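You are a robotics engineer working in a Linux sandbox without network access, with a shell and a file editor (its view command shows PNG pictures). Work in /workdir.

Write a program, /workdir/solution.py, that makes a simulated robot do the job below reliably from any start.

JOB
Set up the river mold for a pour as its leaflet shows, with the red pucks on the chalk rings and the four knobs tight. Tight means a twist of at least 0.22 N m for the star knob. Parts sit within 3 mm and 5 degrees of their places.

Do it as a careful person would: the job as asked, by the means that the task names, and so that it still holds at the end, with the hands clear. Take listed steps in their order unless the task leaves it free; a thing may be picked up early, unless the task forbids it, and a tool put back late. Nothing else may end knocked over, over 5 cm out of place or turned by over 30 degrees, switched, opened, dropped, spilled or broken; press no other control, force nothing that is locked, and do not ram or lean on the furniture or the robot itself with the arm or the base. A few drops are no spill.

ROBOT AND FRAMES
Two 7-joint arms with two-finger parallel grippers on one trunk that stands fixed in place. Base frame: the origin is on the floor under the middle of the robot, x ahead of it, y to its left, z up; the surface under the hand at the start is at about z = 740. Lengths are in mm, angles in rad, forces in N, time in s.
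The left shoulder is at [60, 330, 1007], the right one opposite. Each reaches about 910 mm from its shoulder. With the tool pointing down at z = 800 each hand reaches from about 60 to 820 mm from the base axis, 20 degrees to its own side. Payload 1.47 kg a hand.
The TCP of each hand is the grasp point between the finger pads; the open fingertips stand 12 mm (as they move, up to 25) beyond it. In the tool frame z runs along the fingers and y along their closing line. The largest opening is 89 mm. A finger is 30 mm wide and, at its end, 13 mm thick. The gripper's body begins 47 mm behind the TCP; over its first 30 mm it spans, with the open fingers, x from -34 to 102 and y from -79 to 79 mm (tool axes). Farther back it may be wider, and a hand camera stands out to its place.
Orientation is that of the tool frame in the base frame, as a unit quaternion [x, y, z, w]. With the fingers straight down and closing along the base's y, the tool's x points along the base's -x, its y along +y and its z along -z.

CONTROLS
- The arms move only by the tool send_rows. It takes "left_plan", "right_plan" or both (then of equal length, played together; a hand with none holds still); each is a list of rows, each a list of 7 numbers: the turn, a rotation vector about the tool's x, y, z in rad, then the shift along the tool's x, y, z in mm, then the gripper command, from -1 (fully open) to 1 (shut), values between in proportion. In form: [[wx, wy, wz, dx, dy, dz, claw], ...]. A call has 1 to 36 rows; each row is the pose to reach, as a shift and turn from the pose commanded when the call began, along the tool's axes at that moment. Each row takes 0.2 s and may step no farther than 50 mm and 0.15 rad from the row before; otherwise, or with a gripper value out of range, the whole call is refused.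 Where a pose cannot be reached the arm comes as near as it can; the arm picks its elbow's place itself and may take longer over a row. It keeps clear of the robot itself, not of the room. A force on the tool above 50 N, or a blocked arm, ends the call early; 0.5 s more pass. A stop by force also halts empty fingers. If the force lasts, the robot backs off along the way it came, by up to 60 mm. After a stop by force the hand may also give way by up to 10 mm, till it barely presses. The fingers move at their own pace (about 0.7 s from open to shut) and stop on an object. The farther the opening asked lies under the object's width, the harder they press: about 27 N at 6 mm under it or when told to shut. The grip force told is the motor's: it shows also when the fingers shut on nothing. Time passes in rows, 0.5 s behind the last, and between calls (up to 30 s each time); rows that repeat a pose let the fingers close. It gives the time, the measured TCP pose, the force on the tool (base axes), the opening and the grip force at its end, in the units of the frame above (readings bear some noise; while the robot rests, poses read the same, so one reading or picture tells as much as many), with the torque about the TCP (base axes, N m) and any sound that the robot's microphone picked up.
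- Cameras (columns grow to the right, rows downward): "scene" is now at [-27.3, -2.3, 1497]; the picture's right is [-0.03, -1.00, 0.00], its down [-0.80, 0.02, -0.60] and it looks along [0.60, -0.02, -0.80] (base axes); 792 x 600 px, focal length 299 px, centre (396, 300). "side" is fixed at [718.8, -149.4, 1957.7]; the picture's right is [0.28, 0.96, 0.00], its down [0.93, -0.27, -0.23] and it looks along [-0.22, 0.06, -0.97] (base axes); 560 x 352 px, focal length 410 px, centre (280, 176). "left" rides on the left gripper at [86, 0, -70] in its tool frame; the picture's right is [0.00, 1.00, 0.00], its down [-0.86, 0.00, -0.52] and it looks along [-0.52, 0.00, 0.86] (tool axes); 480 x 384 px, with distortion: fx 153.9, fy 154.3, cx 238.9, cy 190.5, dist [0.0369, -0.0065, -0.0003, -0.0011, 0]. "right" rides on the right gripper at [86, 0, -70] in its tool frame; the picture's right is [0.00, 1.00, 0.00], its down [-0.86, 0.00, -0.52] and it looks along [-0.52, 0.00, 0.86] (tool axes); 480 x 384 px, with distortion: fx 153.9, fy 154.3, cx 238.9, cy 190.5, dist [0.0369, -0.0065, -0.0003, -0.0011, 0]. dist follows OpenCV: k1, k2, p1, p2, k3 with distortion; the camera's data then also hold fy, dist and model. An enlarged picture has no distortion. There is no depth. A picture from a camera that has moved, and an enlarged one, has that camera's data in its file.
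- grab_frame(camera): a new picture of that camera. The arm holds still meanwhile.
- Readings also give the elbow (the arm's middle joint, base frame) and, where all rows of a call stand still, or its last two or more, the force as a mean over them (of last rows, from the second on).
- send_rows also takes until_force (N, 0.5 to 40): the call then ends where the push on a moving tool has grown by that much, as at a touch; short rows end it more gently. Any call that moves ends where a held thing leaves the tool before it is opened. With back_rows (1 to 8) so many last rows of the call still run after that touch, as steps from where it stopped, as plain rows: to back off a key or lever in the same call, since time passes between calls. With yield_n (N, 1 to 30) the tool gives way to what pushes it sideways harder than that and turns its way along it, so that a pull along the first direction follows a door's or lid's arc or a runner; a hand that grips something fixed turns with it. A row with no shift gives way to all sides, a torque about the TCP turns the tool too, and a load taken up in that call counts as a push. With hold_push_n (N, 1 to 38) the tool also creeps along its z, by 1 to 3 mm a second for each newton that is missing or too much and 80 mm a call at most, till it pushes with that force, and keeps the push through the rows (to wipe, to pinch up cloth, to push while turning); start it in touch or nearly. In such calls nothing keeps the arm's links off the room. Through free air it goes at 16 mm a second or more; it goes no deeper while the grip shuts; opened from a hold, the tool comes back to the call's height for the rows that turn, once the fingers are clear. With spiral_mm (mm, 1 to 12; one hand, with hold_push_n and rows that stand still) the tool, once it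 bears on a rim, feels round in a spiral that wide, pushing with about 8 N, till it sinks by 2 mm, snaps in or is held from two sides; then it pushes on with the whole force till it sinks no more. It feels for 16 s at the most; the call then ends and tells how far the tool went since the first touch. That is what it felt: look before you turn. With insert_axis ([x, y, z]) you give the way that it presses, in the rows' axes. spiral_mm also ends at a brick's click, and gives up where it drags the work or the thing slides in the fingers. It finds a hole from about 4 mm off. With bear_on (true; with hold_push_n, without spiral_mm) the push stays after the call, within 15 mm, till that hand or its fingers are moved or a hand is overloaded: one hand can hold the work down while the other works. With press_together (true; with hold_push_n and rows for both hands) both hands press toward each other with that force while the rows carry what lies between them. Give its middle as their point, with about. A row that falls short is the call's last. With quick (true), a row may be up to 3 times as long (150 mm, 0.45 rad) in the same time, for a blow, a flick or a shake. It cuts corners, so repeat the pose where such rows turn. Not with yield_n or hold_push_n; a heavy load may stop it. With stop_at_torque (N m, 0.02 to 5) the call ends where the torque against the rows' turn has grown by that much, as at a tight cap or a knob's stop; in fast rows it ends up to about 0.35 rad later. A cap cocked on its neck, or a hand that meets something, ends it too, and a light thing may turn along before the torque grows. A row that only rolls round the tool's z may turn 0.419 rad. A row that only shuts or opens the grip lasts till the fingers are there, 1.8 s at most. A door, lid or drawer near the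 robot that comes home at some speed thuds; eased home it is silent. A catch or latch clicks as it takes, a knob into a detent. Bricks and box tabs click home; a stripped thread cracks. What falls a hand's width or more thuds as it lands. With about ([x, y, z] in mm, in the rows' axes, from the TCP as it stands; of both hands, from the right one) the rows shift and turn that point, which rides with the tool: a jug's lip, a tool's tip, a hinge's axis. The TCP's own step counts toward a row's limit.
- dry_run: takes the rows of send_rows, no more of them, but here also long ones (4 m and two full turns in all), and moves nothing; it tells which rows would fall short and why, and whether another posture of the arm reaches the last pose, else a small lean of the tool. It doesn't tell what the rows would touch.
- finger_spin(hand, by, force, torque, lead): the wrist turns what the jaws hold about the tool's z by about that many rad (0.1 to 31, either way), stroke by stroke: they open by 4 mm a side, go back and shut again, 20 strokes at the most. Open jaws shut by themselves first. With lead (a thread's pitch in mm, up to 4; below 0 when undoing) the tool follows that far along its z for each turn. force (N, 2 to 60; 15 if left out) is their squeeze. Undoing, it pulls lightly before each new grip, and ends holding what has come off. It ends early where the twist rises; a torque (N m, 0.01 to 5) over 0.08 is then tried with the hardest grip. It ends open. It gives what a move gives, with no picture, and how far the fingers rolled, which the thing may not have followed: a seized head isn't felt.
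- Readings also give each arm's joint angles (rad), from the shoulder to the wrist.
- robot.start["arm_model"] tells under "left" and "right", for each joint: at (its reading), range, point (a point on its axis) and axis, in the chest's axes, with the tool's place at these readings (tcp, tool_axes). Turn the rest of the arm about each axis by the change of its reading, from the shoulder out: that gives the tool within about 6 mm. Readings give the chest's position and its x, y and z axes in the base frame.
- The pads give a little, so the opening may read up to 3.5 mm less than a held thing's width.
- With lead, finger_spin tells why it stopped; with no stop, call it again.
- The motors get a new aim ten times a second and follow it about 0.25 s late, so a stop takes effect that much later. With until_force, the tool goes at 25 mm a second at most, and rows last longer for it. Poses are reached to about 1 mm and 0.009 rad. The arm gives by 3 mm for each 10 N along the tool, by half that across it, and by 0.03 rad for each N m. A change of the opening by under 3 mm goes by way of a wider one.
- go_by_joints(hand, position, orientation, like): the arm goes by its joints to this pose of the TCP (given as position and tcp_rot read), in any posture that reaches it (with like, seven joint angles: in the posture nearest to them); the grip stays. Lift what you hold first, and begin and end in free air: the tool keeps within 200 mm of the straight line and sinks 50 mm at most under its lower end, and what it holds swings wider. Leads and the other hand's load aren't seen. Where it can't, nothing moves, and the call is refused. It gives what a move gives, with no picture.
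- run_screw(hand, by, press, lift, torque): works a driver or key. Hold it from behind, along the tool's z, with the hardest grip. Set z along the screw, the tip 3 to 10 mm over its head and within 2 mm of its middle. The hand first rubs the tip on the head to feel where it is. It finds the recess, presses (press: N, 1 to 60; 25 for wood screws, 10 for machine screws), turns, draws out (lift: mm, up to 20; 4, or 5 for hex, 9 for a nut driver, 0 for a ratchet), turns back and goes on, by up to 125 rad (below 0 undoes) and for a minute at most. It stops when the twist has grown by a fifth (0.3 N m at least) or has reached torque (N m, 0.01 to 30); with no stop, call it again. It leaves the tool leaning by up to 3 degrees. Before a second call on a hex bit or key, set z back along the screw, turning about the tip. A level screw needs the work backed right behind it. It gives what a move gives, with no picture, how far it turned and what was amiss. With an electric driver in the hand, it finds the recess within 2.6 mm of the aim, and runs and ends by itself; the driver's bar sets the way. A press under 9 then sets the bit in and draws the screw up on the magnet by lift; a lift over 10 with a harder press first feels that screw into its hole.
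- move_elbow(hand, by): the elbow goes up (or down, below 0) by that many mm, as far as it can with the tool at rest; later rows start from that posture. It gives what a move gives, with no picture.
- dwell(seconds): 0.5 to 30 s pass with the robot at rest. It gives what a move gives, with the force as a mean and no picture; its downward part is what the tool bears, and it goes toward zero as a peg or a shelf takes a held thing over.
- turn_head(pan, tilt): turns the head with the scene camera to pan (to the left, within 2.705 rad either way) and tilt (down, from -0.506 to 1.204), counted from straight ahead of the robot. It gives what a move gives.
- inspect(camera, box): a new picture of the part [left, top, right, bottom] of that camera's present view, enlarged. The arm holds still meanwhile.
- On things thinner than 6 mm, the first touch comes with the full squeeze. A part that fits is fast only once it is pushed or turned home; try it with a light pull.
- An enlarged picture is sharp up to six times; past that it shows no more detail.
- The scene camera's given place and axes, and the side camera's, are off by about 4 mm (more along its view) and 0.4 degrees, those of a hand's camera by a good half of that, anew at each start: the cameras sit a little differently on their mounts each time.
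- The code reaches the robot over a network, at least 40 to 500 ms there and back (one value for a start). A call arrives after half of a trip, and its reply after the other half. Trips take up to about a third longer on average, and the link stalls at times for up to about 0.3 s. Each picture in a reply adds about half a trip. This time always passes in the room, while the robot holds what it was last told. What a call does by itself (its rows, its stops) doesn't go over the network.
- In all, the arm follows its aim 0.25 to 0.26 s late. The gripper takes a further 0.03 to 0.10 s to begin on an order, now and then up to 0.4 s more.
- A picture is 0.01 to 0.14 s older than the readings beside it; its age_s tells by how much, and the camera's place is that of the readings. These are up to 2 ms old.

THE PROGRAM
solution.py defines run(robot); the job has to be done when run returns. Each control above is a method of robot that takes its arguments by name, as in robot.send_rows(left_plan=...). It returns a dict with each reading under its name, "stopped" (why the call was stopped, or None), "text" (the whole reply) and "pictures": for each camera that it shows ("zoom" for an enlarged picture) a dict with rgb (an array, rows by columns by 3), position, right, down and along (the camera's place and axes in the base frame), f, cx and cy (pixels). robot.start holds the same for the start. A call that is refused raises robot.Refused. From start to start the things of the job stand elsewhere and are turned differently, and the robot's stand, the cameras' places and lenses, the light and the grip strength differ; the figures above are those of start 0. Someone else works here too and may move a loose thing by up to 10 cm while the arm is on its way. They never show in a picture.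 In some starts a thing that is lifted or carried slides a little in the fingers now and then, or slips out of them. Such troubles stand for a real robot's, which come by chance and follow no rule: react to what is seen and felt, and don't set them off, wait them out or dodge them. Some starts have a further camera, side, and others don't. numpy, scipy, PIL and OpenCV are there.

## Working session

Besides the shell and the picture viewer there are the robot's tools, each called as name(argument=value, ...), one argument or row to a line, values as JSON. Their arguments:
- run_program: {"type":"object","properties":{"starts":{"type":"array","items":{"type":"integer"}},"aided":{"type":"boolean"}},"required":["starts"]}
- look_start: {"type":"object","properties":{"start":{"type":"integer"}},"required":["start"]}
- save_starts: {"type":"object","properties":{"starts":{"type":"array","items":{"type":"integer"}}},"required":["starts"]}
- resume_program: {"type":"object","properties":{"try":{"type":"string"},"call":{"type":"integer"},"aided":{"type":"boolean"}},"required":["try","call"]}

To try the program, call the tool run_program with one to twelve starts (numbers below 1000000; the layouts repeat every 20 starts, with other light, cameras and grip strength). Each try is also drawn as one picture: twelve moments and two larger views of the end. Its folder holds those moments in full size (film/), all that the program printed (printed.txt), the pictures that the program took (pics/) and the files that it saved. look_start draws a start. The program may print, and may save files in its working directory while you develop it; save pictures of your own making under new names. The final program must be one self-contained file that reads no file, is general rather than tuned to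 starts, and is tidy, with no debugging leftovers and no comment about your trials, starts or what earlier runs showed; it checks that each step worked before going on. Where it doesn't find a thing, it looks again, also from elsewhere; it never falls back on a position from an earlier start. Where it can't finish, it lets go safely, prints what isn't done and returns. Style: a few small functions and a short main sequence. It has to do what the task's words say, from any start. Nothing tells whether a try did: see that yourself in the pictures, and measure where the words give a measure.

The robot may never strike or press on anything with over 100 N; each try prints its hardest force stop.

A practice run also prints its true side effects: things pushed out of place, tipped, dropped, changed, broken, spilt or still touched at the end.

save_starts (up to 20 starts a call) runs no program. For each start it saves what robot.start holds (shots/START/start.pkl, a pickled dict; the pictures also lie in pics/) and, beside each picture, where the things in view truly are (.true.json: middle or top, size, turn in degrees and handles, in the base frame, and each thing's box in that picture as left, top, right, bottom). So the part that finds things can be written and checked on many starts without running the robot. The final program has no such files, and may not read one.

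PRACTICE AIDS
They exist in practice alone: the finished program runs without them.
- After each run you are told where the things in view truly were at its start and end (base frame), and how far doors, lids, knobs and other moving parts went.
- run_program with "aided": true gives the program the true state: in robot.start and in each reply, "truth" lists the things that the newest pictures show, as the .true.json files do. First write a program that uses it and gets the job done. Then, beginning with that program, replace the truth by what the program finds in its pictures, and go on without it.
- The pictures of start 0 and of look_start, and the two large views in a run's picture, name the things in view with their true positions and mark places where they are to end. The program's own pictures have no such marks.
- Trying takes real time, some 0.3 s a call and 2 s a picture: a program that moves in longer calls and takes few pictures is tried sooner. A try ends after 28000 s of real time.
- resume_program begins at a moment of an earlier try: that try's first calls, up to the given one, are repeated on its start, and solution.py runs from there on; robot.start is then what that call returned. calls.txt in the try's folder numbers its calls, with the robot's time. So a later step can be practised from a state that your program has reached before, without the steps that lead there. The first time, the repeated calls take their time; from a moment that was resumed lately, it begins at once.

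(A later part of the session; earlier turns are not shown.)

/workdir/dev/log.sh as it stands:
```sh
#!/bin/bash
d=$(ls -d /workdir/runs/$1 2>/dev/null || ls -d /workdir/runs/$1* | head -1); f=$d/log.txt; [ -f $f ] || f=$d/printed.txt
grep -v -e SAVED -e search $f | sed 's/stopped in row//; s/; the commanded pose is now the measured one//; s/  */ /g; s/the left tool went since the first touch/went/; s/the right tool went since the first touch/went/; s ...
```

```bash
cd /workdir; for d in runs/027*; do echo "== $d"; dev/log.sh $(basename $d) | grep -E "review [a-z ]+ seated" | tr -d '[]' | awk '{n=NF; x=$(n-5); y=$(n-4); l=$(n-2); s=$(n-6); k=$4; c[k]++; m[k]=(k in m && m[k]<s)?m[k]:s; r=sqrt(x*x+y*y); if (r>M[k]) M[k]=r; if (s<0.5 || r>2 || l>50) print} END {for (k in c) printf "%s n=%d minsure=%.2f maxshift=%.1f; ", k, c[k], m[k], M[k]; print ""}'; dev/log.sh $(basename $d) | grep -E "MOVE (long wall|puck)|check.*80[234]\.[0-9]* ?\]" | sed 's/moved.*off/off/' | cut -c1-130; done
```

```text
== runs/027_start52
816s #575 review long wall seated 0.69 0.69  1.1 -0. -0.2 100. 0.1 1.5
816s #575 review short wall seated 0.88 0.88 -2.3 0.4 0. 0. 0. 1.3
996s #678 review short wall seated 0.91 0.91 -2.3 0.4 0. 0. 0. 0.5
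1963s #964 review short wall seated 0.79 0.79 -2.3 0.3 0. 0. 0. 1.2
1963s #964 review level seated 0.59 0.38  0.8 0. -0. 0. 0. -0. 
puck n=7 minsure=0.56 maxshift=0.4; level n=1 minsure=0.38 maxshift=0.8; short n=8 minsure=0.74 maxshift=2.3; long n=8 minsure=0.58 maxshift=1.3; slab n=8 minsure=0.63 maxshift=0.6; 
[60s #31] MOVE long wall left [424.7 72.97 784. ] 0.0 -> [499.53 -79.82 797. ] 3.3
[124s #61] MOVE long wall left [605.43 187.23 784. ] 0.0 -> [631.53 -79.77 797. ] 4.1
[468s #297] MOVE puck left [497.57 288.85 762. ] 0.0 -> [609.98 -4.61 803. ] 4.5
[514s #335] check 0.70 0.70 off [-0.8 0.5 -0.3 2.1 -2.6 0.5] at [609.16 -4.06 802.72]
[514s #335] MOVE puck left [689.32 129.32 762. ] 0.0 -> [ 520.89 -154.65 803. ] 4.5
[562s #378] check 0.74 0.74 off [ 1.3 0.3 0.1 -0.8 -1.4 -0.5] at [ 522.24 -154.32 803.09]
[562s #378] MOVE puck left [ 522.24 -154.32 803. ] 0.0 -> [520.78 -4.65 803. ] 5.1
[598s #411] check 0.74 0.74 off [ 0.6 1.5 -0.2 -0.8 -0.4 -0.3] at [521.34 -3.18 802.78]
[598s #411] MOVE puck left [756.14 367.55 762. ] 0.0 -> [ 520.89 -154.65 803. ] 5.2
[655s #460] check 0.74 0.74 off [-1.2 0.4 0. 2. -3.2 2.8] at [ 519.68 -154.25 803.01]
[655s #460] MOVE puck left [521.34 -3.18 803. ] 0.0 -> [520.78 -4.65 803. ] 5.4
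[678s #479] check 0.72 0.72 off [ 0.4 1.6 -0. -3.4 0.8 -4.3] at [521.17 -3.01 802.99]
[678s #479] MOVE puck right [521.17 -3.01 803. ] 0.0 -> [520.78 -4.65 803. ] 5.7
[720s #516] check 0.78 0.78 off [ 0.7 -0.7 0. -0.1 -0.5 -1.8] at [521.53 -5.33 803. ]
[720s #516] MOVE puck left [759.31 79.08 762. ] 0.0 -> [495.44 145.18 762. ] 4.6
[772s #549] MOVE puck right [495.82 144.18 762. ] 0.0 -> [ 610.38 -154.61 803. ] 5.0
[864s #594] MOVE puck left [530.94 172.61 753.1 ] 1.57 -> [495.44 145.18 768. ] 3.2
[927s #625] MOVE puck right [495.59 145.74 762. ] 0.0 -> [ 610.38 -154.61 803. ] 4.6
[980s #668] check 0.79 0.79 off [-1.1 -0.3 -0.5 4.9 -1.5 3.1] at [ 609.32 -154.93 802.52]
== runs/027_start53
768s #536 review long wall seated 0.67 0.67  0.7 -0.5 -0.2 100. -0.1 -1.1
1830s #958 review level seated 0.58 0.36  1.2 -0.9 0. 0. 0. -0. 
puck n=5 minsure=0.54 maxshift=0.7; level n=1 minsure=0.36 maxshift=1.5; short n=14 minsure=0.79 maxshift=1.5; long n=18 minsure=0.56 maxshift=0.9; slab n=12 minsure=0.54 maxshift=0.8; 
[53s #31] MOVE long wall left [494.6 154.64 784. ] 0.0 -> [ 398.77 -129.12 797. ] 2.8
[108s #61] MOVE long wall left [532.62 96.38 784. ] 0.0 -> [ 530.77 -128.81 797. ] 3.0
[696s #480] MOVE puck right [359.43 254.55 762. ] 0.0 -> [508.56 -53.36 803. ] 4.5
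[734s #514] check 0.72 0.72 off [-0.2 -0. -0.5 0.8 6. 0.1] at [508.36 -53.39 802.53]
[734s #514] MOVE puck left [651.23 260.01 762. ] 0.0 -> [ 420.82 -204.44 803. ] 4.5
[768s #536] MOVE puck left [424.37 302.78 762. ] 0.0 -> [420.18 -54.44 803. ] 4.5
[800s #569] check 0.77 0.77 off [ 1.2 0.1 -0.3 2. -0.4 -0.2] at [421.37 -54.38 802.72]
[800s #569] MOVE puck left [364.79 372.17 762. ] 0.0 -> [ 420.82 -204.44 803. ] 4.5
[842s #618] check 0.76 0.76 off [-1. -0.4 0.1 6. 2. -0.8] at [ 419.83 -204.86 803.07]
[842s #618] MOVE puck left [650.74 360.29 762. ] 0.0 -> [ 509.44 -203.36 803. ] 5.1
[876s #653] check 0.79 0.79 off [-0.4 -0.7 0.1 -1.3 -1.9 -2.2] at [ 509.08 -204.08 803.13]
== runs/027_start54
1535s #786 review level seated 0.52 0.33  1.1 -0.9 0. 0. 0. -0. 
puck n=4 minsure=0.54 maxshift=0.8; level n=1 minsure=0.33 maxshift=1.4; short n=6 minsure=0.81 maxshift=1.6; long n=6 minsure=0.54 maxshift=1.3; slab n=6 minsure=0.51 maxshift=0.8; 
[123s #50] MOVE long wall left [554.37 137.96 784. ] 0.0 -> [ 448.06 -129.11 797. ] 2.8
[178s #85] MOVE long wall right [588.73 79.73 784. ] 0.0 -> [ 580.06 -129.06 797. ] 3.0
[440s #313] MOVE puck left [448.73 177.51 762. ] 0.0 -> [ 469.84 -204.52 803. ] 4.4
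[485s #357] check 0.65 0.65 off [ 1.5 0.3 0.3 -0.1 -0.3 1.4] at [ 471.32 -204.24 803.32]
[485s #357] MOVE puck left [650.46 253.67 762. ] 0.0 -> [558.13 -53.93 803. ] 4.5
[521s #396] check 0.60 0.60 off [-1. 0.4 -0.6 -0.8 -0.4 0.6] at [557.11 -53.49 802.44]
[521s #396] MOVE puck right [511.98 184.08 762. ] 0.0 -> [ 558.51 -203.93 803. ] 4.6
[562s #437] check 0.73 0.73 off [-1.4 0.2 -0.7 -2.9 0.3 -2. ] at [ 557.1 -203.75 802.32]
[562s #437] MOVE puck right [ 471.32 -204.24 803. ] 0.0 -> [ 469.84 -204.52 803. ] 4.8
[580s #456] check 0.60 0.64 off [-0.3 0.8 -0.3 -4.5 -2.9 -3.5] at [ 469.5 -203.76 802.65]
[580s #456] MOVE puck right [380.26 10.91 762. ] 0.0 -> [469.32 -54.52 803. ] 5.2
[616s #489] check 0.75 0.75 off [ 1.3 0.6 -0.2 -2.6 0.9 3.5] at [470.65 -53.9 802.83]
[616s #489] MOVE puck right [ 557.1 -203.75 803. ] 0.0 -> [ 558.51 -203.93 803. ] 4.9
[634s #513] check 0.73 0.73 off [-2. 0.1 -0.6 4.8 -1.2 -3.6] at [ 556.54 -203.83 802.44]
[634s #513] MOVE puck right [ 556.54 -203.83 803. ] 0.0 -> [ 558.51 -203.93 803. ] 4.8
[653s #537] check 0.73 0.73 off [-1.5 0.6 -0.5 -0.1 -3. 1.8] at [ 557.05 -203.3 802.47]
== runs/027_start55
1657s #823 review level seated 0.61 0.46 -0.9 0.1 0. 0. 0. 0. 
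puck n=4 minsure=0.50 maxshift=0.8; level n=1 minsure=0.46 maxshift=0.9; short n=6 minsure=0.81 maxshift=1.3; long n=6 minsure=0.62 maxshift=0.7; slab n=6 minsure=0.52 maxshift=1.0; 
[57s #31] MOVE long wall left [589.24 97.33 784. ] 0.0 -> [ 497.92 -179.69 797. ] 2.9
[117s #61] MOVE long wall left [678.39 172.64 784. ] 0.0 -> [494.43 110.32 784. ] 2.6
[152s #90] MOVE long wall right [493.38 110.18 784. ] 0.0 -> [ 629.92 -179.92 797. ] 3.1
[429s #304] MOVE puck left [484.78 311.69 762. ] 0.0 -> [ 519.12 -104.35 803. ] 4.5
[470s #337] check 0.85 0.85 off [-0.3 -0.7 -0.1 1. 1.8 1.8] at [ 518.82 -105.01 802.88]
[470s #337] MOVE puck right [621.6 10.14 762. ] 0.0 -> [ 518.87 -254.35 803. ] 4.8
[517s #378] check 0.79 0.79 off [-1.6 0.2 -0.1 9.2 6.7 2. ] at [ 517.29 -254.12 802.87]
[517s #378] MOVE puck left [437.08 287.66 762. ] 0.0 -> [ 608.67 -104.79 803. ] 5.1
[559s #412] check 0.82 0.82 off [ 0.6 -1.3 0.2 -7. 0.9 -4.1] at [ 609.23 -106.07 803.16]
[559s #412] MOVE puck right [ 609.23 -106.07 803. ] 0.0 -> [ 608.2 -254.78 803. ] 6.4
[605s #453] check 0.66 0.66 off [ 0.4 -0.9 -0.8 1.3 -5.9 -1.4] at [ 608.64 -255.65 802.21]
[605s #453] MOVE puck right [ 517.29 -254.12 803. ] 0.0 -> [ 518.87 -254.35 803. ] 7.4
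[624s #472] check 0.73 0.73 off [-0.6 1.3 -0.3 -4.3 -2.6 0.4] at [ 518.23 -253.08 802.72]
[624s #472] MOVE puck left [861.36 32.51 762. ] 0.0 -> [634.31 45.07 762. ] 9.4
[670s #505] MOVE puck right [635.54 46. 762. ] 0.0 -> [ 608.67 -104.79 803. ] 4.5
[718s #543] check 0.80 0.80 off [ 0.1 -1.4 -0. 0.4 6.6 -2. ] at [ 608.78 -106.15 802.95]
```

```bash
cd /workdir; ls; cat build.sh; wc -l src/*.py; cat src/e_1plan.py
```

```text
__pycache__
build.sh
dev
pics
runs
shots
solution.py
src
start0
#!/bin/bash
# build.sh [extra.py] -> solution.py with debug lines;  build.sh final -> without
cd /workdir/src
if [ "$1" = final ]; then cat a_geom.py b_vision.py c_arm.py d_bench.py e_*.py f_*.py | grep -v '#DBG' > ../solution.py
else cat a_geom.py dbg.py b_vision.py c_arm.py d_bench.py e_*.py f_*.py $1 > ../solution.py; fi
python3 -m py_compile ../solution.py && wc -l ../solution.py
  235 src/a_geom.py
  319 src/b_vision.py
  181 src/c_arm.py
  304 src/d_bench.py
   44 src/dbg.py
  333 src/e_1plan.py
  220 src/e_2handle.py
  116 src/f_main.py
   18 src/x1.py
   34 src/x2.py
   41 src/x3.py
   21 src/x4.py
   20 src/x5.py
 1886 total


# ---------------------------------------------------------------- choosing a move

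GROOVE, POCKET, WALL_TOP, THREAD = 6.0, 5.5, 38.0, 7.0
SLAB_GAP = 19.0
SLAB_WIDTHS = ((30, 46.7), (39, 46.6), (47, 46.4), (56, 46.4), (-36, 37), (-44, 35), (-52, 36.3))
LEANS = (0.25, 0.5, 0.75, 0.9)
MEETING = (430, 0, TABLE + 205)


class Seat:
    """A place for a part. It is let go at the landing; the last entry mm of its way there are narrow."""

    def __init__(self, frame, entry=0.0, shift=(0, 0, 0), play=(3, 3, 5)):
        self.frame, self.entry, self.landing, self.play = frame, entry, frame @ pose(shift), np.array(play)

    def has(self, part, slack=1.0):
        """Whether the part is in this place."""
        shift = carry_points(inverse(self.frame), part.frame[:3, 3])
        turn = wrap(yaw_of(part.frame) - yaw_of(self.frame), part.shape.period) if part.shape.is_long else 0
        return norm(shift / self.play) < slack and max(abs(turn), tilt_of(part.frame)) < 0.06 * slack


def seats_for(bench, shape):
    """Where the leaflet shows the parts of this shape."""
    mold, sides = bench.mold, (1, -1)
    if shape is LONG_WALL:
        return [Seat(mold @ flat(66 * s, 0, WALL_TOP, s * PI / 2), GROOVE) for s in sides]
    if shape is SHORT_WALL:
        return [Seat(mold @ flat(0, 136 * s, WALL_TOP), shape.height) for s in sides]
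    if shape is SLAB:
        return [Seat(mold @ flat(36.4 * s, 0, 22, s * PI / 2), WALL_TOP, (0, SLAB_GAP, 0), (2.8, 1.5, 6))
                for s in sides]
    if shape is PUCK:
        slabs = [nudged(seat.frame, sum((offset(seat.frame, part.frame) for part in bench.parts if part.shape is SLAB
                                         and seat.has(part, 3)), np.zeros(6)) * (0.5, 0.5, 0, 0, 0, 0.5))
                 for seat in seats_for(bench, SLAB)]
        play = min(1.3 + 0.1 * bench.setbacks[PUCK], 2.1)
        return [Seat(slab @ flat(x, -8.3, 22), WALL_TOP - 22, play=(play, play, 6))
                for slab in slabs for x in (75, -75)]
    if shape is BAR:
        return [Seat(mold @ flat(0, 75 * s, 60), STUD.height - 44) for s in sides]
    if shape is KNOB:
        return [Seat(mold @ flat(x, y, 80), STUD.height - 60 - THREAD, (0, 0, THREAD), (5, 5, 5)) for x, y in STUDS]
    return [Seat(mold @ flat(-93, 0, shape.height - POCKET), POCKET - 2.5, (0, 0, 2.5))]


def empty_seats(bench, shape):
    seated = [part for part in bench.parts if part.shape is shape and part.is_seated]
    return [seat for seat in seats_for(bench, shape) if not any(seat.has(part, 5) for part in seated)]


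class Hold:
    """A way to grip a part: the fingertips' pose in its frame, its width there, and how deep they reach."""

    def __init__(self, tips, width, depth, cost=0.0):
        self.tool, self.width, self.depth, self.cost = tips @ pose((0, 0, -tip_beyond(width))), width, depth, cost


def top_hold(width, depth, x=0.0, y=0.0, yaw=0.0, lean=0.0, cost=0.0):
    tips = flat(x, y, -depth, yaw) @ pose((11 * math.sin(lean), 0, 15 * math.sin(lean)), (PI, 0, 0))
    return Hold(tips @ pose(turn=(0, lean, 0)), width, depth, cost + 8 * lean)


def holds_for(shape, lean=0.0):
    """Holds from the top. A lean is for far parts, and for the level, so that the knuckles pass the knobs."""
    def depth(upright):
        return min(shape.height - 3, 28) if lean else upright

    if shape in WALLS:
        return [top_hold(12, depth(deep), x, 0, yaw, lean, abs(x) / 12 + (24 - deep))
                for x in (0, 15, -15, 30, -30) for deep in (24, 12) for yaw in (0, PI)]
    if shape is SLAB:
        return [top_hold(width, depth(deep), x, width / 2 - 23.4, yaw, lean, abs(x) / 30 + (17 - deep) / 3)
                for x, width in SLAB_WIDTHS for yaw in (0, PI) for deep in (17, 12)]
    if shape is BAR:
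        return [top_hold(26, depth(12.5), x, lean=lean, cost=abs(x) / 12) for x in (0, 20, -20, 40, -40)]
    if shape is KNOB:
        return [top_hold(35, depth(13), yaw=yaw, lean=lean) for yaw in np.arange(6) * PI / 15]
    if shape is PUCK:
        return [top_hold(26, depth(13), x, lean=lean, cost=abs(x) / 3) for x in (0, 4, -4)]
    return [top_hold(26, 10.5, lean=lean or 0.43)]


def touches_for(part):
    """Holds that only bear on the part from straight above, to drag it."""
    shape = part.shape
    middle, points = (part.frame @ shape.middle)[:2, 3], carry_points(part.frame, shape.points)
    top = points[norm(points[:, :2] - middle) < 45, 2].max()
    tips = [pointing_down((*middle, top), yaw_of(part.frame) + turn) for turn in (PI / 2, -PI / 2)]
    return [Hold(inverse(part.frame) @ frame, 50 * shape.is_long, 0) for frame in tips]


def facing_holds(shape, face):
    """Holds from a part's top (face 1) or bottom (face -1) that leave room for a hand from the other face."""
    if shape is SLAB:
        depth, places = 17, [(x, width / 2 - 23.4, yaw, width) for x, width in SLAB_WIDTHS for yaw in (0, PI)]
    else:
        depth = shape.height / 2 - 1
        places = [(0, 0, yaw, 26 + 9 * face * (shape is KNOB)) for yaw in np.arange(6) * PI / 15]
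    z, downward = face * (shape.height / 2 - depth), pose(turn=(PI * (face > 0), 0, 0))
    return [Hold(shape.middle @ flat(x, y, z, yaw) @ downward, width, depth, abs(x) / 10)
            for x, y, yaw, width in places]


def side_holds(shape):
    """Holds on a long part that lies on its side; they leave its middle to the other hand."""
    depth = min(2 * shape.half[1] - 3, 20)
    return [Hold(shape.middle @ pose((x, side * (shape.half[1] - depth), 0), (side * PI / 2, 0, 0)) @ flat(yaw=yaw),
                 shape.height, depth) for x in (45, -45) for side in (1, -1) for yaw in (0, PI)]


def turning_holds(shape):
    """Holds on the middle of a round part, about which the hand turns it up."""
    leans = (-0.6, -0.3, 0, 0.3, 0.6, 0.9, 1.05)
    return [Hold(shape.middle @ flat(yaw=yaw) @ pose(turn=(PI, 0, 0)) @ pose(turn=(0, lean, 0)) @ pose((0, 0, past)),
                 holds_for(shape)[0].width, 22, (5 - past) / 2)
            for yaw in np.arange(0, shape.period or 0.1, 0.32) for lean in leans for past in (5, 3, 1.5, 0)]


def same_ways(shape, frame):
    """The poses in which the shape looks as it does in this one."""
    ways = [frame @ flat(yaw=yaw) for yaw in np.arange(0, 2 * PI - 0.01, shape.period or PI / 18)]
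    return ways + [shape.flipped(way) for way in ways if shape in TWO_FACED and tilt_of(frame) > 1]


class Stance:
    """An arm's hold on a part at one place, with the opening at which the fingers pass and what it costs."""

    def __init__(self, bench, arm, part, frame, hold, plays):
        self.arm, self.frame, self.hold, self.cost = arm, frame, hold, math.inf
        self.tool = frame @ hold.tool
        wrist = carry_points(self.tool, (0, 0, -WRIST_DROP))
        is_steep = self.tool[2, 2] < (-0.45 if hold.depth else -0.99) or self.tool[2, 3] > SAFE_Z + 50
        joints = arm.posture(raised(self.tool, 35), 9) if is_steep else None
        if joints is None or abs(joints[6]) > PI - 0.4 or norm(wrist[:2] - arm.shoulder[:2] * (1, -1)) < 250:
            return
        self.roll = joints[6]
        for play in plays:
            points = carry_points(self.tool, hand_points(hold.width + 2 * play))
            room = bench.clearance(points, part) if points[:, 2].min() > TABLE + 1.5 else 0
            cost = 4 * max(0, 5 - min(room, play)) ** 2 / 9 + max(0, 10 - room) / 10
            if room > 1 and cost < self.cost:
                self.cost, self.opening = cost, hold.width + 2 * play
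        self.cost += 0.5 * (arm.posture(raised(self.tool, 60), 35) is None) + 5 * abs(self.tool[2, 1])


class Move:
    """Takes a part from one stance to another: at a seat, at a free spot, or by the other hand, which
    carries it to one of the onward spots."""

    def __init__(self, part, pick, place, seat, onward=()):
        self.part, self.pick, self.place, self.seat = part, pick, place, seat
        self.arm, self.hold, self.in_hand, self.onward = pick.arm, pick.hold, None, onward
        facing = place.tool[0, 0] if part.shape not in (LONG_WALL, SLAB) else 1
        self.cost = pick.cost + place.cost + self.hold.cost + 0.25 * abs(pick.roll - place.roll) + 0.7 * (1 - facing)

    @property
    def starts_in_seat(self):
        """Whether the part need not be lifted: a leaning wall, a puck beside its ring or a knob on its stud."""
        if not (self.seat and self.seat.entry and self.part.shape in (*WALLS, PUCK, KNOB)):
            return False
        return Seat(self.seat.frame, play=(0.8, 3, 1.3)).has(self.part, 7)

    @property
    def load(self):
        return self.part.shape.corners(inverse(self.hold.tool))


def stances(bench, arm, part, frame, hold, plays=(7, 5, 3)):
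    """The arm's stances with this hold on a part in this pose."""
    found = [Stance(bench, arm, part, way, hold, plays) for way in same_ways(part.shape, frame)]
    return [stance for stance in found if stance.cost < math.inf]


def moves_to(bench, part, seats, holds):
    """The moves that take the part to one of the seats."""
    moves = []
    for arm, hold in itertools.product(bench.arms, holds):
        picks = stances(bench, arm, part, part.frame, hold)
        for seat in seats if picks else ():
            for place in stances(bench, arm, part, seat.landing, hold, (2.6,)):
                moves += [Move(part, pick, place, seat) for pick in picks
                          if hold.depth or abs(wrap(yaw_of(pick.frame) - yaw_of(place.frame))) < 0.15]
    return moves


def free_spots(bench, part):
    """Places in and around the mold where the part can stand for a while with room about it."""
    shape, spots = part.shape, []
    if shape in WALLS:
        spots += [(0, y, 0, yaw) for y in ((0,) if shape is LONG_WALL else (-50, 0, 50)) for yaw in (PI / 2, -PI / 2)]
    spots += [(x, y * side, -PLATE.height, yaw) for x in (-70, 0, 70) for y in (225, 290) for side in (1, -1)
              for yaw in ((0, PI / 2, PI) if shape.is_long else (0,))]
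    for x, y, z, yaw in spots:
        frame = bench.mold @ flat(x, y, z + shape.height, yaw)
        if bench.is_free(shape, frame, part, 18):
            yield Seat(frame)


def spots_beside(bench, part):
    """Places nearby to which the part can be dragged."""
    for angle in np.arange(8) * PI / 4:
        for distance in (8, 16, 24, 32, 40):
            frame = flat(distance * math.cos(angle), distance * math.sin(angle)) @ part.frame
            if not bench.is_free(part.shape, frame, part, 3 * (distance > 8)):
                break
            if distance in (24, 40) and frame[0, 3] > bench.mold[0, 3] - PLATE.half[0]:
                yield Seat(frame)


@contextlib.contextmanager
def supposing(part, frame):
    home, part.frame = part.frame, frame
    yield
    part.frame = home


def useful(part, spots, onward):
    """The spots, best first, from which there are onward moves for the part."""
    costs = {}
    for spot in list(spots):
        with supposing(part, spot.frame):
            costs[spot] = min((move.cost for move in onward()), default=math.inf)
    return sorted((spot for spot in costs if costs[spot] < math.inf), key=costs.get)


def offers(bench, part, spots):
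    """Moves that hold out a part which lies on its side or its top, so that its top faces the other hand."""
    holds, angle = (facing_holds(part.shape, -1), PI / 2) if part.is_overturned else (side_holds(part.shape), PI / 4)
    for arm, hold in itertools.product(bench.arms, holds):
        frame = pose(MEETING, (-arm.sign * angle, 0, 0)) @ pointing_down((0, 0, 0), 0) @ inverse(hold.tool)
        for pick in stances(bench, arm, part, part.frame, hold) if tilt_of(frame) < angle + 0.1 else ():
            yield Move(part, pick, Stance(bench, arm, part, frame, hold, (7,)), None, spots)


def takeovers(bench, offer):
    """The other hand's moves that take the offered part, clear of the giving hand's fingers."""
    shape, giver = offer.part.shape, offer.arm
    holds = facing_holds(shape, 1) if giver.pose[2, 2] > -0.3 else holds_for(shape)
    for move in moves_to(bench, offer.part, offer.onward, holds):
        is_beside = abs(move.pick.tool[0, 3] - giver.pose[0, 3]) > 55
        is_across = abs(move.pick.tool[:3, 1] @ giver.pose[:3, 1]) < 0.12
        if move.arm is not giver and (is_beside or is_across):
            yield move


def can_be_dragged(bench, part):
    lies_low = part.corners()[:, 2].min() < bench.mold[2, 3] + 3 and (part.has_toppled or part.shape not in WALLS)
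    return lies_low and moves_to(bench, part, [Seat(part.frame)], touches_for(part))


def lies_on_top(bench, part):
    return (part.frame @ part.shape.middle)[2, 3] > bench.mold[2, 3] + 25


def detours(bench, part):
    """Lists of moves, the plainest first, that bring the part to where a hand can take it to a seat."""
    shape = part.shape
    seats = empty_seats(bench, shape) if part.has_toppled or lies_on_top(bench, part) else vacant_seats(bench, part)
    spots = useful(part, free_spots(bench, part), lambda: moves_to(bench, part, seats, holds_for(shape)))

    def lifts(places):
        if not part.has_toppled:
            return moves_to(bench, part, places, holds_for(shape))
        if shape.is_long or part.is_overturned:
            return offers(bench, part, spots)
        return moves_to(bench, part, [Seat(spot.frame, shift=(0, 0, 6)) for spot in spots[:4]], turning_holds(shape))

    yield lifts(spots)
    beside = list(spots_beside(bench, part)) if can_be_dragged(bench, part) else []
    for spot in useful(part, beside, lambda: lifts(seats + spots[:2])):
        yield moves_to(bench, part, [spot], touches_for(part))
    for lean in LEANS:
        yield moves_to(bench, part, spots, holds_for(shape, lean))
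    if tilt_of(part.frame) > 0.1:
        yield moves_to(bench, part, [spot for spot in beside if apart(spot.frame, part.frame) > 30], touches_for(part))


def vacant_seats(bench, part):
    """The part's empty seats in which no other loose part lies in the way."""
    others = [other for other in bench.parts if not other.is_seated and other is not part]
    body = part.shape.skin[:, :3] - 2 * part.shape.skin[:, 3:]
    return [seat for seat in empty_seats(bench, part.shape)
            if all(other.shape.clearance(other.frame, carry_points(seat.landing, body)) > 0 for other in others)]


def direct_moves(bench, parts):
    """Lists of moves to the seats; a slab that lies in the mold already is drawn against its wall."""
    shape = parts[0].shape
    for part, seat in itertools.product(parts, empty_seats(bench, shape)):
        if shape is SLAB and Seat(seat.frame, play=(8, 26, 8)).has(part):
            lag = 1 + apart(part.frame, seat.frame) / 13
            yield moves_to(bench, part, [Seat(seat.frame, shift=(0, -lag, 0))], touches_for(part))
    yield [move for part in parts if not part.has_toppled
           for move in moves_to(bench, part, vacant_seats(bench, part), holds_for(shape))]


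def first_move(bench, *lists):
    """The best move with a clear way, from the first list that has one; after setbacks, not always the same."""
    for moves in itertools.chain(*lists):
        for move in sorted(moves, key=lambda m: m.cost + min(bench.setbacks[m.part.shape], 4) * random.random()):
            start, end = [bench.aloft(stance.tool, move.load) for stance in (move.pick, move.place)]
            if bench.way_is_clear(move.arm, start, end, move.load):
                return move
    return None


def within_reach(bench, part):
    return any(stances(bench, arm, part, part.frame, hold)
               for lean in (0, *LEANS) for hold in holds_for(part.shape, lean) for arm in bench.arms)


def is_covered(bench, part):
    return not bench.is_free(part.shape, raised(part.frame, 12), part)


def choose_move(bench, shape):
    """The next move for a part of this shape. Another part goes first if it has fallen on the mold, or if the
    move would shut it in."""
    parts = [part for part in bench.loose(shape) if not is_covered(bench, part)] or bench.loose(shape)
    if not parts:
        raise Trouble(f"a {shape.name} is not to be found")
    strays = [part for other in KIT if other is not shape for part in bench.loose(other) if lies_on_top(bench, part)]
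    move = first_move(bench, *[detours(bench, part) for part in strays], direct_moves(bench, parts),
                      *[detours(bench, part) for part in parts])
    if move is None:
        raise Trouble(f"no hand finds a way to bring a {shape.name} to its place")
    with supposing(move.part, move.place.frame):
        shut_in = [part for part in bench.parts if not part.is_seated and part is not move.part
                   and apart(part.frame, move.place.frame) < 320 and not within_reach(bench, part)]
    return first_move(bench, *[detours(bench, part) for part in shut_in if within_reach(bench, part)]) or move
```

```bash
cd /workdir; cat src/f_main.py; cat src/d_bench.py
```

```text
# ---------------------------------------------------------------- the job

MOST_MOVES, MOST_SETBACKS = 90, 30
FINISH = {PUCK: aim, KNOB: tighten}


def carry_out(bench, move):
    """Makes the move; gives the move that ends it, which is the other hand's if that took over."""
    if not move.hold.depth:
        drag(bench, move)
        return move
    take_hold(bench, move)
    if not move.starts_in_seat:
        lift(move)
        move = move if move.seat else hand_over(bench, move)
        set_down(bench, move)
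    elif move.part.shape in WALLS:
        insert(bench, move)
    if move.seat.entry and move.part.shape in FINISH:
        FINISH[move.part.shape](bench, move)
    let_go(move)
    return move


def put_aside(bench, move):
    """Sets a held part down where it came from or on a free spot; failing that, on whatever lies below it."""
    arm = move.arm
    places = [move.pick]
    if move.pick.frame[2, 3] > SAFE_Z:
        places = [place for spot in free_spots(bench, move.part)
                  for place in stances(bench, arm, move.part, spot.frame, move.hold)]
    for place in places[:1]:
        move.place, move.seat = place, Seat(place.frame)
        with contextlib.suppress(Trouble, bench.robot.Refused):
            return set_down(bench, move)
    if arm.is_holding:
        arm.move(raised(arm.pose, TABLE + 25 - arm.pose[2, 3]), until_force=4)


def empty_hands(bench):
    """Lets go of whatever is held, safely; of two hands on one part, the one that came last lets go first."""
    for task in sorted((arm.task for arm in bench.arms if arm.task), key=lambda task: task.seat is None):
        if task.arm.is_holding and not all(arm.task for arm in bench.arms):
            put_aside(bench, task)
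        task.part.frame = task.arm.pose @ task.in_hand
        let_go(task)


def recover(bench, parts):
    """Empties the hands after a trouble, and looks anew for the parts that it concerned."""
    empty_hands(bench)
    for part in parts:
        DBG.say('part at', part.frame[:3, 3])  #DBG
        bench.forget(part)
    bench.take_stock()


def next_shape(bench):
    """The first shape, in the leaflet's order, that still has an empty seat."""
    return next((shape for shape in KIT if empty_seats(bench, shape)), None)


def place_one(bench, shape):
    """Makes one move toward seating a part of this shape, and recovers if that fails."""
    parts, weight = bench.loose(shape), MOST_SETBACKS // 3
    try:
        move = choose_move(bench, shape)
        DBG.say('MOVE' if move.hold.depth else 'MOVE drag', move.part.shape.name, move.arm.side, move.part.frame[:3, 3], round(tilt_of(move.part.frame), 2), '->', move.place.frame[:3, 3], round(move.cost, 1))  #DBG
        parts, shape, weight = [move.part], move.part.shape, 1
        check(bench, carry_out(bench, move))
    except (Trouble, bench.robot.Refused, ValueError) as trouble:
        print(f"Trying again with a {shape.name}: {trouble}.")
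        DBG.say('TROUBLE', repr(trouble))  #DBG
        bench.setbacks[shape] += weight
        recover(bench, parts)


def assemble(bench):
    """Seats one part after another, and looks over everything again once the slabs, the pucks or all are in."""
    for _ in range(MOST_MOVES):
        shape = next_shape(bench)
        if shape is None or sum(bench.setbacks.values()) > MOST_SETBACKS:
            return
        DBG.save(bench, shape.name)  #DBG
        place_one(bench, shape)
        if shape in (SLAB, PUCK, LEVEL) and next_shape(bench) is not shape:
            bench.take_stock()


def wind_up(bench):
    """Takes the hands clear, and tells what is not done."""
    DBG.save(bench, 'end')  #DBG
    for step in (empty_hands, Bench.park):
        with contextlib.suppress(Trouble, bench.robot.Refused):
            step(bench)
    for shape, count in KIT.items():
        undone = count - sum(part.shape is shape and part.is_seated for part in bench.parts)
        if undone:
            print(f"Not done: {shape.name}, {undone} of {count} not in place.")


def run(robot):
    bench = Bench(robot)
    DBG.bench = bench  #DBG
    try:
        bench.find_plate()
        bench.calibrate()
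        bench.take_stock()
        assemble(bench)
    except (Trouble, robot.Refused) as trouble:
        print(f"Stopped: {trouble}.")
        DBG.say('GIVE UP', trouble)  #DBG
    finally:
        wind_up(bench)

# ---------------------------------------------------------------- the bench

WORK_AREA = ((250, 900), (-780, 620))
SEARCH_SITES = np.array([(x, y) for x in (400, 660) for y in (-560, -280, 0, 280, 500)], float)
STUDS = [(x, y) for y in (75, -75) for x in (90, -90)]
SAFE_Z = TABLE + 123
SURE = 0.6


class Part:
    def __init__(self, shape, frame):
        self.shape, self.frame, self.is_seated = shape, frame, False

    def corners(self, margin=0.0):
        return self.shape.corners(self.frame, margin)

    @property
    def has_toppled(self):
        return tilt_of(self.frame) > (0.7 if self.shape.is_long else 0.1)

    @property
    def is_overturned(self):
        return tilt_of(self.frame) > 2.2


class Bench:
    """What is known of the mold and of the parts, and the ways to look at them."""

    def __init__(self, robot):
        self.robot = robot
        self.arms = [Arm(robot, "left"), Arm(robot, "right")]
        self.head, self.head_frame = Camera(robot, "scene"), None
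        self.plate, self.studs, self.leaflet, self.parts = None, [], None, []
        self.last_seen, self.setbacks = collections.defaultdict(list), collections.Counter()

    @property
    def mold(self):
        return self.plate.frame

    def things(self, but=None):
        return [thing for thing in (self.plate, *self.studs, *self.parts) if thing is not but]

    def solids(self, but=None):
        return [thing.shape.solid(thing.frame) for thing in self.things(but)]

    def clearance(self, points, but=None):
        """How far the points keep from the things on the table and from the leaning leaflet."""
        low, high = points.min(axis=0) - ROOMY, points.max(axis=0) + ROOMY
        near = [thing for thing in self.things(but)
                if norm(np.clip(thing.frame[:3, 3], low, high) - thing.frame[:3, 3]) < thing.shape.reach]
        return min([thing.shape.clearance(thing.frame, points) for thing in near] + [self.off_leaflet(points).min()])

    def off_leaflet(self, points):
        """How far each point keeps from the leaflet."""
        if self.leaflet is None:
            return np.full(len(points), ROOMY)
        along, behind, above = carry_points(inverse(self.leaflet), points).T
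        return np.maximum(np.abs(along) - 215, 0.5 * above - 0.87 * (behind + 22)).clip(max=ROOMY)

    def aloft(self, tool, load=()):
        """The tool's pose straight above, where the hand and its load (points in its frame) clear everything."""
        points = np.vstack([hand_points(18), *load])
        return raised(tool, max(0, SAFE_Z - carry_points(tool, points)[:, 2].min()))

    def way_is_clear(self, arm, start, end, load=()):
        points = np.vstack([hand_points(60), *load])
        way = [arm.drawn_in(arm.between(start, end, share)) for share in np.linspace(0.1, 0.9, 9)]
        return all(self.off_leaflet(carry_points(tool, points)).min() > 15 for tool in way)

    def rise(self, arm, load=()):
        """Lifts the hand till it and its load are clear of everything; tells whether nothing stopped it."""
        top = self.aloft(arm.pose, load)
        height = top[2, 3] - arm.pose[2, 3]
        if height < 3:
            return True
        if arm.posture(top, 8) is None and height > 50 and not arm.move(raised(arm.pose, 45)):
            return False
        return arm.move(arm.drawn_in(top))

    def park(self, *arms):
        for arm in arms or self.arms:
            if not arm.parked and not arm.task:
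                self.rise(arm)
                arm.parked = arm.swing(pointing_down((250, 560 * arm.sign, 1000), 0))

    def head_view(self, points):
        picture = self.head.shoot(self.head_frame, points)
        picture.frame, picture.arm_solids = self.head_frame, [solid for arm in self.arms for solid in arm.solids()]
        return picture

    def look_around(self, site, radius):
        """Pictures of a site on the table from two sides with a hand camera, and with the head."""
        points = [(site[0] + x, site[1] + y, TABLE + 20) for x, y in circle(radius, count=8)]
        arm, other = sorted(self.arms, key=lambda arm: norm(arm.shoulder[:2] - site[:2]))
        self.park(other)
        self.rise(arm)
        pictures = []
        for turn in (PI / 2, -PI / 2):
            x, y = site[:2] - arm.shoulder[:2]
            arm.swing(pointing_down((*site[:2], TABLE + 240), math.atan2(y, x) + turn))
            pictures.append(arm.look(points))
            if norm(site[:2] - self.mold[:2, 3]) < 100 < radius:
                self.register(arm, pictures[-1:])
        self.park(arm)
        return pictures + [self.head_view(points)]

    def survey_views(self):
        self.park()
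        (x0, x1), (y0, y1) = WORK_AREA
        return [self.head_view(list(itertools.product((x0, x1), (y - 30, y + (y1 - y0) / 3 + 30), (TABLE, TABLE + 45))))
                for y in np.linspace(y0, y1, 4)[:-1]]

    def find_plate(self):
        """Finds the base plate with the head, turning it further if need be."""
        for pan in (-0.1, 0.2, -0.4):
            self.robot.turn_head(pan=pan, tilt=0.93)
            self.head_frame = Picture(self.robot.grab_frame(camera="scene")["pictures"]["scene"]).given
            pictures = self.survey_views()
            guesses = candidates(PLATE, pictures, ((330, 720), (-400, 300)), TABLE + PLATE.height)[:2]
            fits = [fit(PLATE, guess @ flat(yaw=yaw), (3, 3, 3, 0.005, 0.005, 0.02), pictures)
                    for guess in guesses for yaw in (0, PI)]
            frame, share = max(fits, key=lambda entry: entry[1], default=(None, 0))
            if share > SURE:
                self.plate = Part(PLATE, flat(*frame[:2, 3], TABLE + PLATE.height, yaw_of(frame)))
                return
        raise Trouble("the base plate is not to be seen")

    def plate_views(self, arm):
        """The hand camera's given pose and the plate as seen from it, with the wrist turned four ways."""
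        views = []
        toward = self.mold[:3, 3] - arm.shoulder
        for turn in (2.4, 0.8, -0.8, -2.4):
            yaw = math.atan2(toward[1], toward[0]) + turn
            arm.swing(pointing_down(self.mold[:3, 3] + (0, 0, 150), yaw))
            picture = arm.look(self.plate.corners(15))
            frame, share = fit(PLATE, self.mold, (5, 5, 4, 0.006, 0.006, 0.015), [picture])
            frame, share = fit(PLATE, frame, (1.5, 1.5, 1.5, 0.005, 0.005, 0.005), [picture])
            DBG.fit('cal', PLATE, frame, share, [picture], arm.solids())  #DBG
            if share > SURE:
                views.append((picture.given, inverse(picture.frame) @ frame))
                white = np.median(top_colours(PLATE, frame, [picture]), axis=0) * arm.camera.white
        if len(views) < 3:
            raise Trouble(f"the {arm.side} hand camera does not show the base plate")
        arm.camera.white = white
        self.park(arm)
        return views

    def calibrate(self):
        """Works out where the plate truly is and how the cameras sit on their mounts."""
        views = [self.plate_views(arm) for arm in self.arms]
        reading, mounting = np.repeat([0.5, 0.0015], 3), np.repeat([2.0, 0.0035], 3)

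        def misses(x):
            mold = self.mold @ flat(x[0], x[1], 0, x[2])
            return np.concatenate([offset(nudged(given, mount), mold @ inverse(seen)) / reading
                                   for mount, own in zip((x[3:9], x[9:]), views) for given, seen in own]
                                  + [x[3:9] / mounting, x[9:] / mounting])

        x = least_squares(misses, np.zeros(15), x_scale=np.r_[1, 1, 0.003, mounting, mounting]).x
        DBG.say('calibration', x * np.r_[1, 1, 1000, 1, 1, 1, 1000, 1000, 1000, 1, 1, 1, 1000, 1000, 1000], misses(x).reshape(-1, 6).std(0))  #DBG
        self.plate.frame = self.mold @ flat(x[0], x[1], 0, x[2])
        for arm, mount in zip(self.arms, (x[3:9], x[9:])):
            arm.camera.mount = nudged(np.eye(4), mount)
        self.studs = [Part(shape, self.mold @ flat(x, y, shape.height)) for x, y in STUDS for shape in (STUD, NUT)]
        picture = self.head_view(self.plate.corners(25))
        for spread in ((6, 6, 5, 0.008, 0.008, 0.012), (2, 2, 4, 0.01, 0.01, 0.005)):
            frame, share = fit(PLATE, self.mold, spread, [picture], self.solids(self.plate))
            picture.frame = self.head_frame = self.mold @ inverse(frame) @ picture.frame
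        DBG.fit('head', PLATE, self.mold, share, [picture], self.solids(self.plate))  #DBG
        DBG.say('mold', self.mold[:3, 3], yaw_of(self.mold), 'head', offset(picture.given, self.head_frame) * [1, 1, 1, 1000, 1000, 1000])  #DBG
        if share < SURE:
            raise Trouble("the head camera does not show the base plate")
        self.head.white = np.median(top_colours(PLATE, self.mold, [picture]), axis=0) * self.head.white

    def is_free(self, shape, frame, but=None, room=-3):
        """Whether a part could be there with that much room beside it."""
        points, outward = carry_points(frame, shape.skin[:, :3]), shape.skin[:, 3:] @ frame[:3, :3].T
        sides = (points[:, 2] > points[:, 2].min() + 3) & (np.abs(outward[:, 2]) < 0.5)
        return all(self.clearance((points + by * outward)[sides], but) > 0 for by in np.arange(room, -4, -7))

    def search(self, shape, pictures, area):
        """The poses, best first, of unknown parts of this shape that stand on the table or where one was last."""
        solids, found, count = self.solids(), [], self.missing(shape)
        guesses = self.last_seen[shape][-1:] + candidates(shape, pictures, area, TABLE + shape.height)
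        guesses = (guess for guess in guesses if self.is_free(shape, guess))
        for guess in itertools.islice(guesses, count + 6):
            frame, share = settle(shape, guess, pictures, solids)
            if shape is LONG_WALL:
                side = max((frame, frame @ flat(yaw=PI)), key=lambda way: spot_contrast(shape, way, pictures, solids))
                frame, share = settle(shape, side, pictures, solids)
            found.append((likeness(shape, frame, share, pictures, solids), frame))
        DBG.say('search', shape.name, ' '.join(f'{q:.2f}({g[0,3]:.0f},{g[1,3]:.0f},{np.degrees(yaw_of(g)):.0f})' for q, g in sorted(found, key=lambda entry: -entry[0])[:count + 3]))  #DBG
        return [frame for sureness, frame in sorted(found, key=lambda entry: -entry[0]) if sureness > SURE]

    def survey(self):
        """Looks over the mold and the table: forgets the parts that have gone, and adds those that stand about."""
        close = self.look_around(self.mold[:2, 3], 190) if any(part.is_seated for part in self.parts) else []
        pictures = self.survey_views()
        if self.leaflet is None:
            x, y = self.mold[:2, 3]
            feet = candidates(LEAFLET_FOOT, pictures, ((x + 200, x + 420), (y - 250, y + 250)), TABLE)
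            self.leaflet = next((foot @ flat(yaw=PI) for foot in feet if abs(yaw_of(foot) - PI / 2) < 0.4), None)
        for part in [part for part in self.parts if not (part.is_seated and part.shape in (BAR, KNOB))]:
            self.review(part, close if part.is_seated else pictures)
        for shape in KIT:
            self.add_standing(shape, pictures, WORK_AREA)

    def review(self, part, pictures):
        """Notes it if the pictures show that a part has been moved, or that a long wall leans in its groove."""
        shape, solids = part.shape, self.solids(part)
        rim = carry_points(part.frame, np.c_[shape.rim.data, np.zeros(shape.rim.n)])
        if np.any([picture.sees(rim, solids) for picture in pictures], axis=0).mean() < 0.7:
            return
        leans = (0, 0.1, 0.19, 0.36) if shape is LONG_WALL and part.is_seated else (0,)
        guesses = [part.frame @ pose((0, 0, -shape.height), (lean, 0, 0)) @ flat(z=shape.height) for lean in leans]
        frame, share = max((settle(shape, guess, pictures, solids) for guess in guesses), key=lambda entry: entry[1])
        sureness = share if part.has_toppled else likeness(shape, frame, share, pictures, solids)
        shift = offset(part.frame, frame)[:3] * ((0, 1, 0) if shape in WALLS and part.is_seated else 1)
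        DBG.say('review', part.shape.name, 'seated' if part.is_seated else 'loose', round(share, 2), round(sureness, 2), six(offset(part.frame, frame)))  #DBG
        if sureness < (0.3 if part.is_seated or tilt_of(part.frame) > 0.1 else 0.5):
            self.forget(part)
        elif share > SURE and norm(shift) > 2.5:
            part.frame, part.is_seated = frame, False

    def forget(self, part):
        self.parts = [other for other in self.parts if other is not part]
        self.last_seen[part.shape].append(part.frame)

    def loose(self, shape):
        return [part for part in self.parts if part.shape is shape and not part.is_seated]

    def missing(self, shape):
        return KIT[shape] - sum(part.shape is shape for part in self.parts)

    def add_standing(self, shape, pictures, area):
        for frame in self.search(shape, pictures, area) if self.missing(shape) else ():
            if self.missing(shape) and self.is_free(shape, frame):
                self.parts.append(Part(shape, frame))

    def can_rest(self, shape, middles):
        """Which of these places for a part's middle lie before the leaflet and near something that bears it."""
        reach = math.hypot(shape.half[0], shape.height / 2) + 2
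        borne = middles[:, 2] < TABLE + reach
        skins = cKDTree(np.vstack([carry_points(thing.frame, thing.shape.skin[:, :3]) for thing in self.things()]))
        borne[~borne] = skins.query(middles[~borne], distance_upper_bound=reach)[0] < reach
        return borne & (self.off_leaflet(middles) > 0)

    def locate(self, shape, pictures, site, radius):
        """The likeliest pose of a part that lies near the site, and how sure that is."""
        solids, rated = self.solids(), []
        for score, guess in hunt(shape, pictures, self.things(), self.can_rest, site, radius):
            for frame in (guess, shape.flipped(guess)):
                for play in (2.5, 1.0):
                    frame, share = fit(shape, frame, (play, play, play, *0.8 * play / shape.levers), pictures, solids)
                skin = carry_points(frame, np.vstack([shape.skin[:, :3], shape.points]))
                gap = min(self.clearance(skin), skin[:, 2].min() - TABLE)
                share *= 1 + telltales(shape, frame, pictures, solids)
                sureness = share + 0.4 * score - 0.03 * max(0, abs(gap) - 3)
                rated.append((sureness * (self.clearance((frame @ shape.middle)[None, :3, 3]) > 0), frame))
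                DBG.rated = rated  #DBG
        sureness, frame = max(rated, key=lambda entry: entry[0])
        return at_rest(shape, frame), sureness

    def add_fallen(self, shape, pictures, site):
        """Adds a part that lies near the site in any pose, if a closer look bears it out."""
        DBG.hunt(self, shape, pictures, site)  #DBG
        frame, sureness = self.locate(shape, pictures, site, 220)
        DBG.fit('far', shape, frame, sureness, pictures, self.solids())  #DBG
        if sureness > 0.35:
            site = (frame @ shape.middle)[:2, 3]
            pictures = self.look_around(site, norm(shape.half) + 40)
            frame, sureness = self.locate(shape, pictures, site, 25)
            DBG.fit('near', shape, frame, sureness, pictures, self.solids())  #DBG
            DBG.say('hunted', shape.name, round(sureness, 2), (frame @ shape.middle)[:3, 3], round(tilt_of(frame), 2), DBG.k)  #DBG
            if sureness > SURE:
                self.parts.append(Part(shape, frame))

    def find(self, shape):
        """Looks with the hand cameras for parts that the head does not show: where one was last, then all over."""
        last = [self.mold @ flat(160), *self.last_seen[shape]][-1][:2, 3]
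        for site in [last, *sorted(SEARCH_SITES, key=lambda site: norm(site - last))]:
            if self.missing(shape):
                pictures = self.look_around(site, 220)
                self.add_standing(shape, pictures, site[:, None] + (-220, 220))
            if self.missing(shape):
                self.add_fallen(shape, pictures, site)

    def take_stock(self):
        self.survey()
        for shape in KIT:
            self.find(shape)

    def register(self, arm, pictures):
        """Corrects the arm's pose, and that of its pictures, by where these show the base plate."""
        spread = (0.7, 0.7, 0.7, 0.002, 0.002, 0.002)
        frame, share = fit(PLATE, self.mold, spread, pictures, self.solids(self.plate))
        DBG.fit('reg', PLATE, frame, share, pictures, self.solids(self.plate))  #DBG
        if share > 0.4:
            correction = self.mold @ inverse(frame)
            arm.pose = correction @ arm.pose
            for picture in pictures:
                picture.frame = correction @ picture.frame
```

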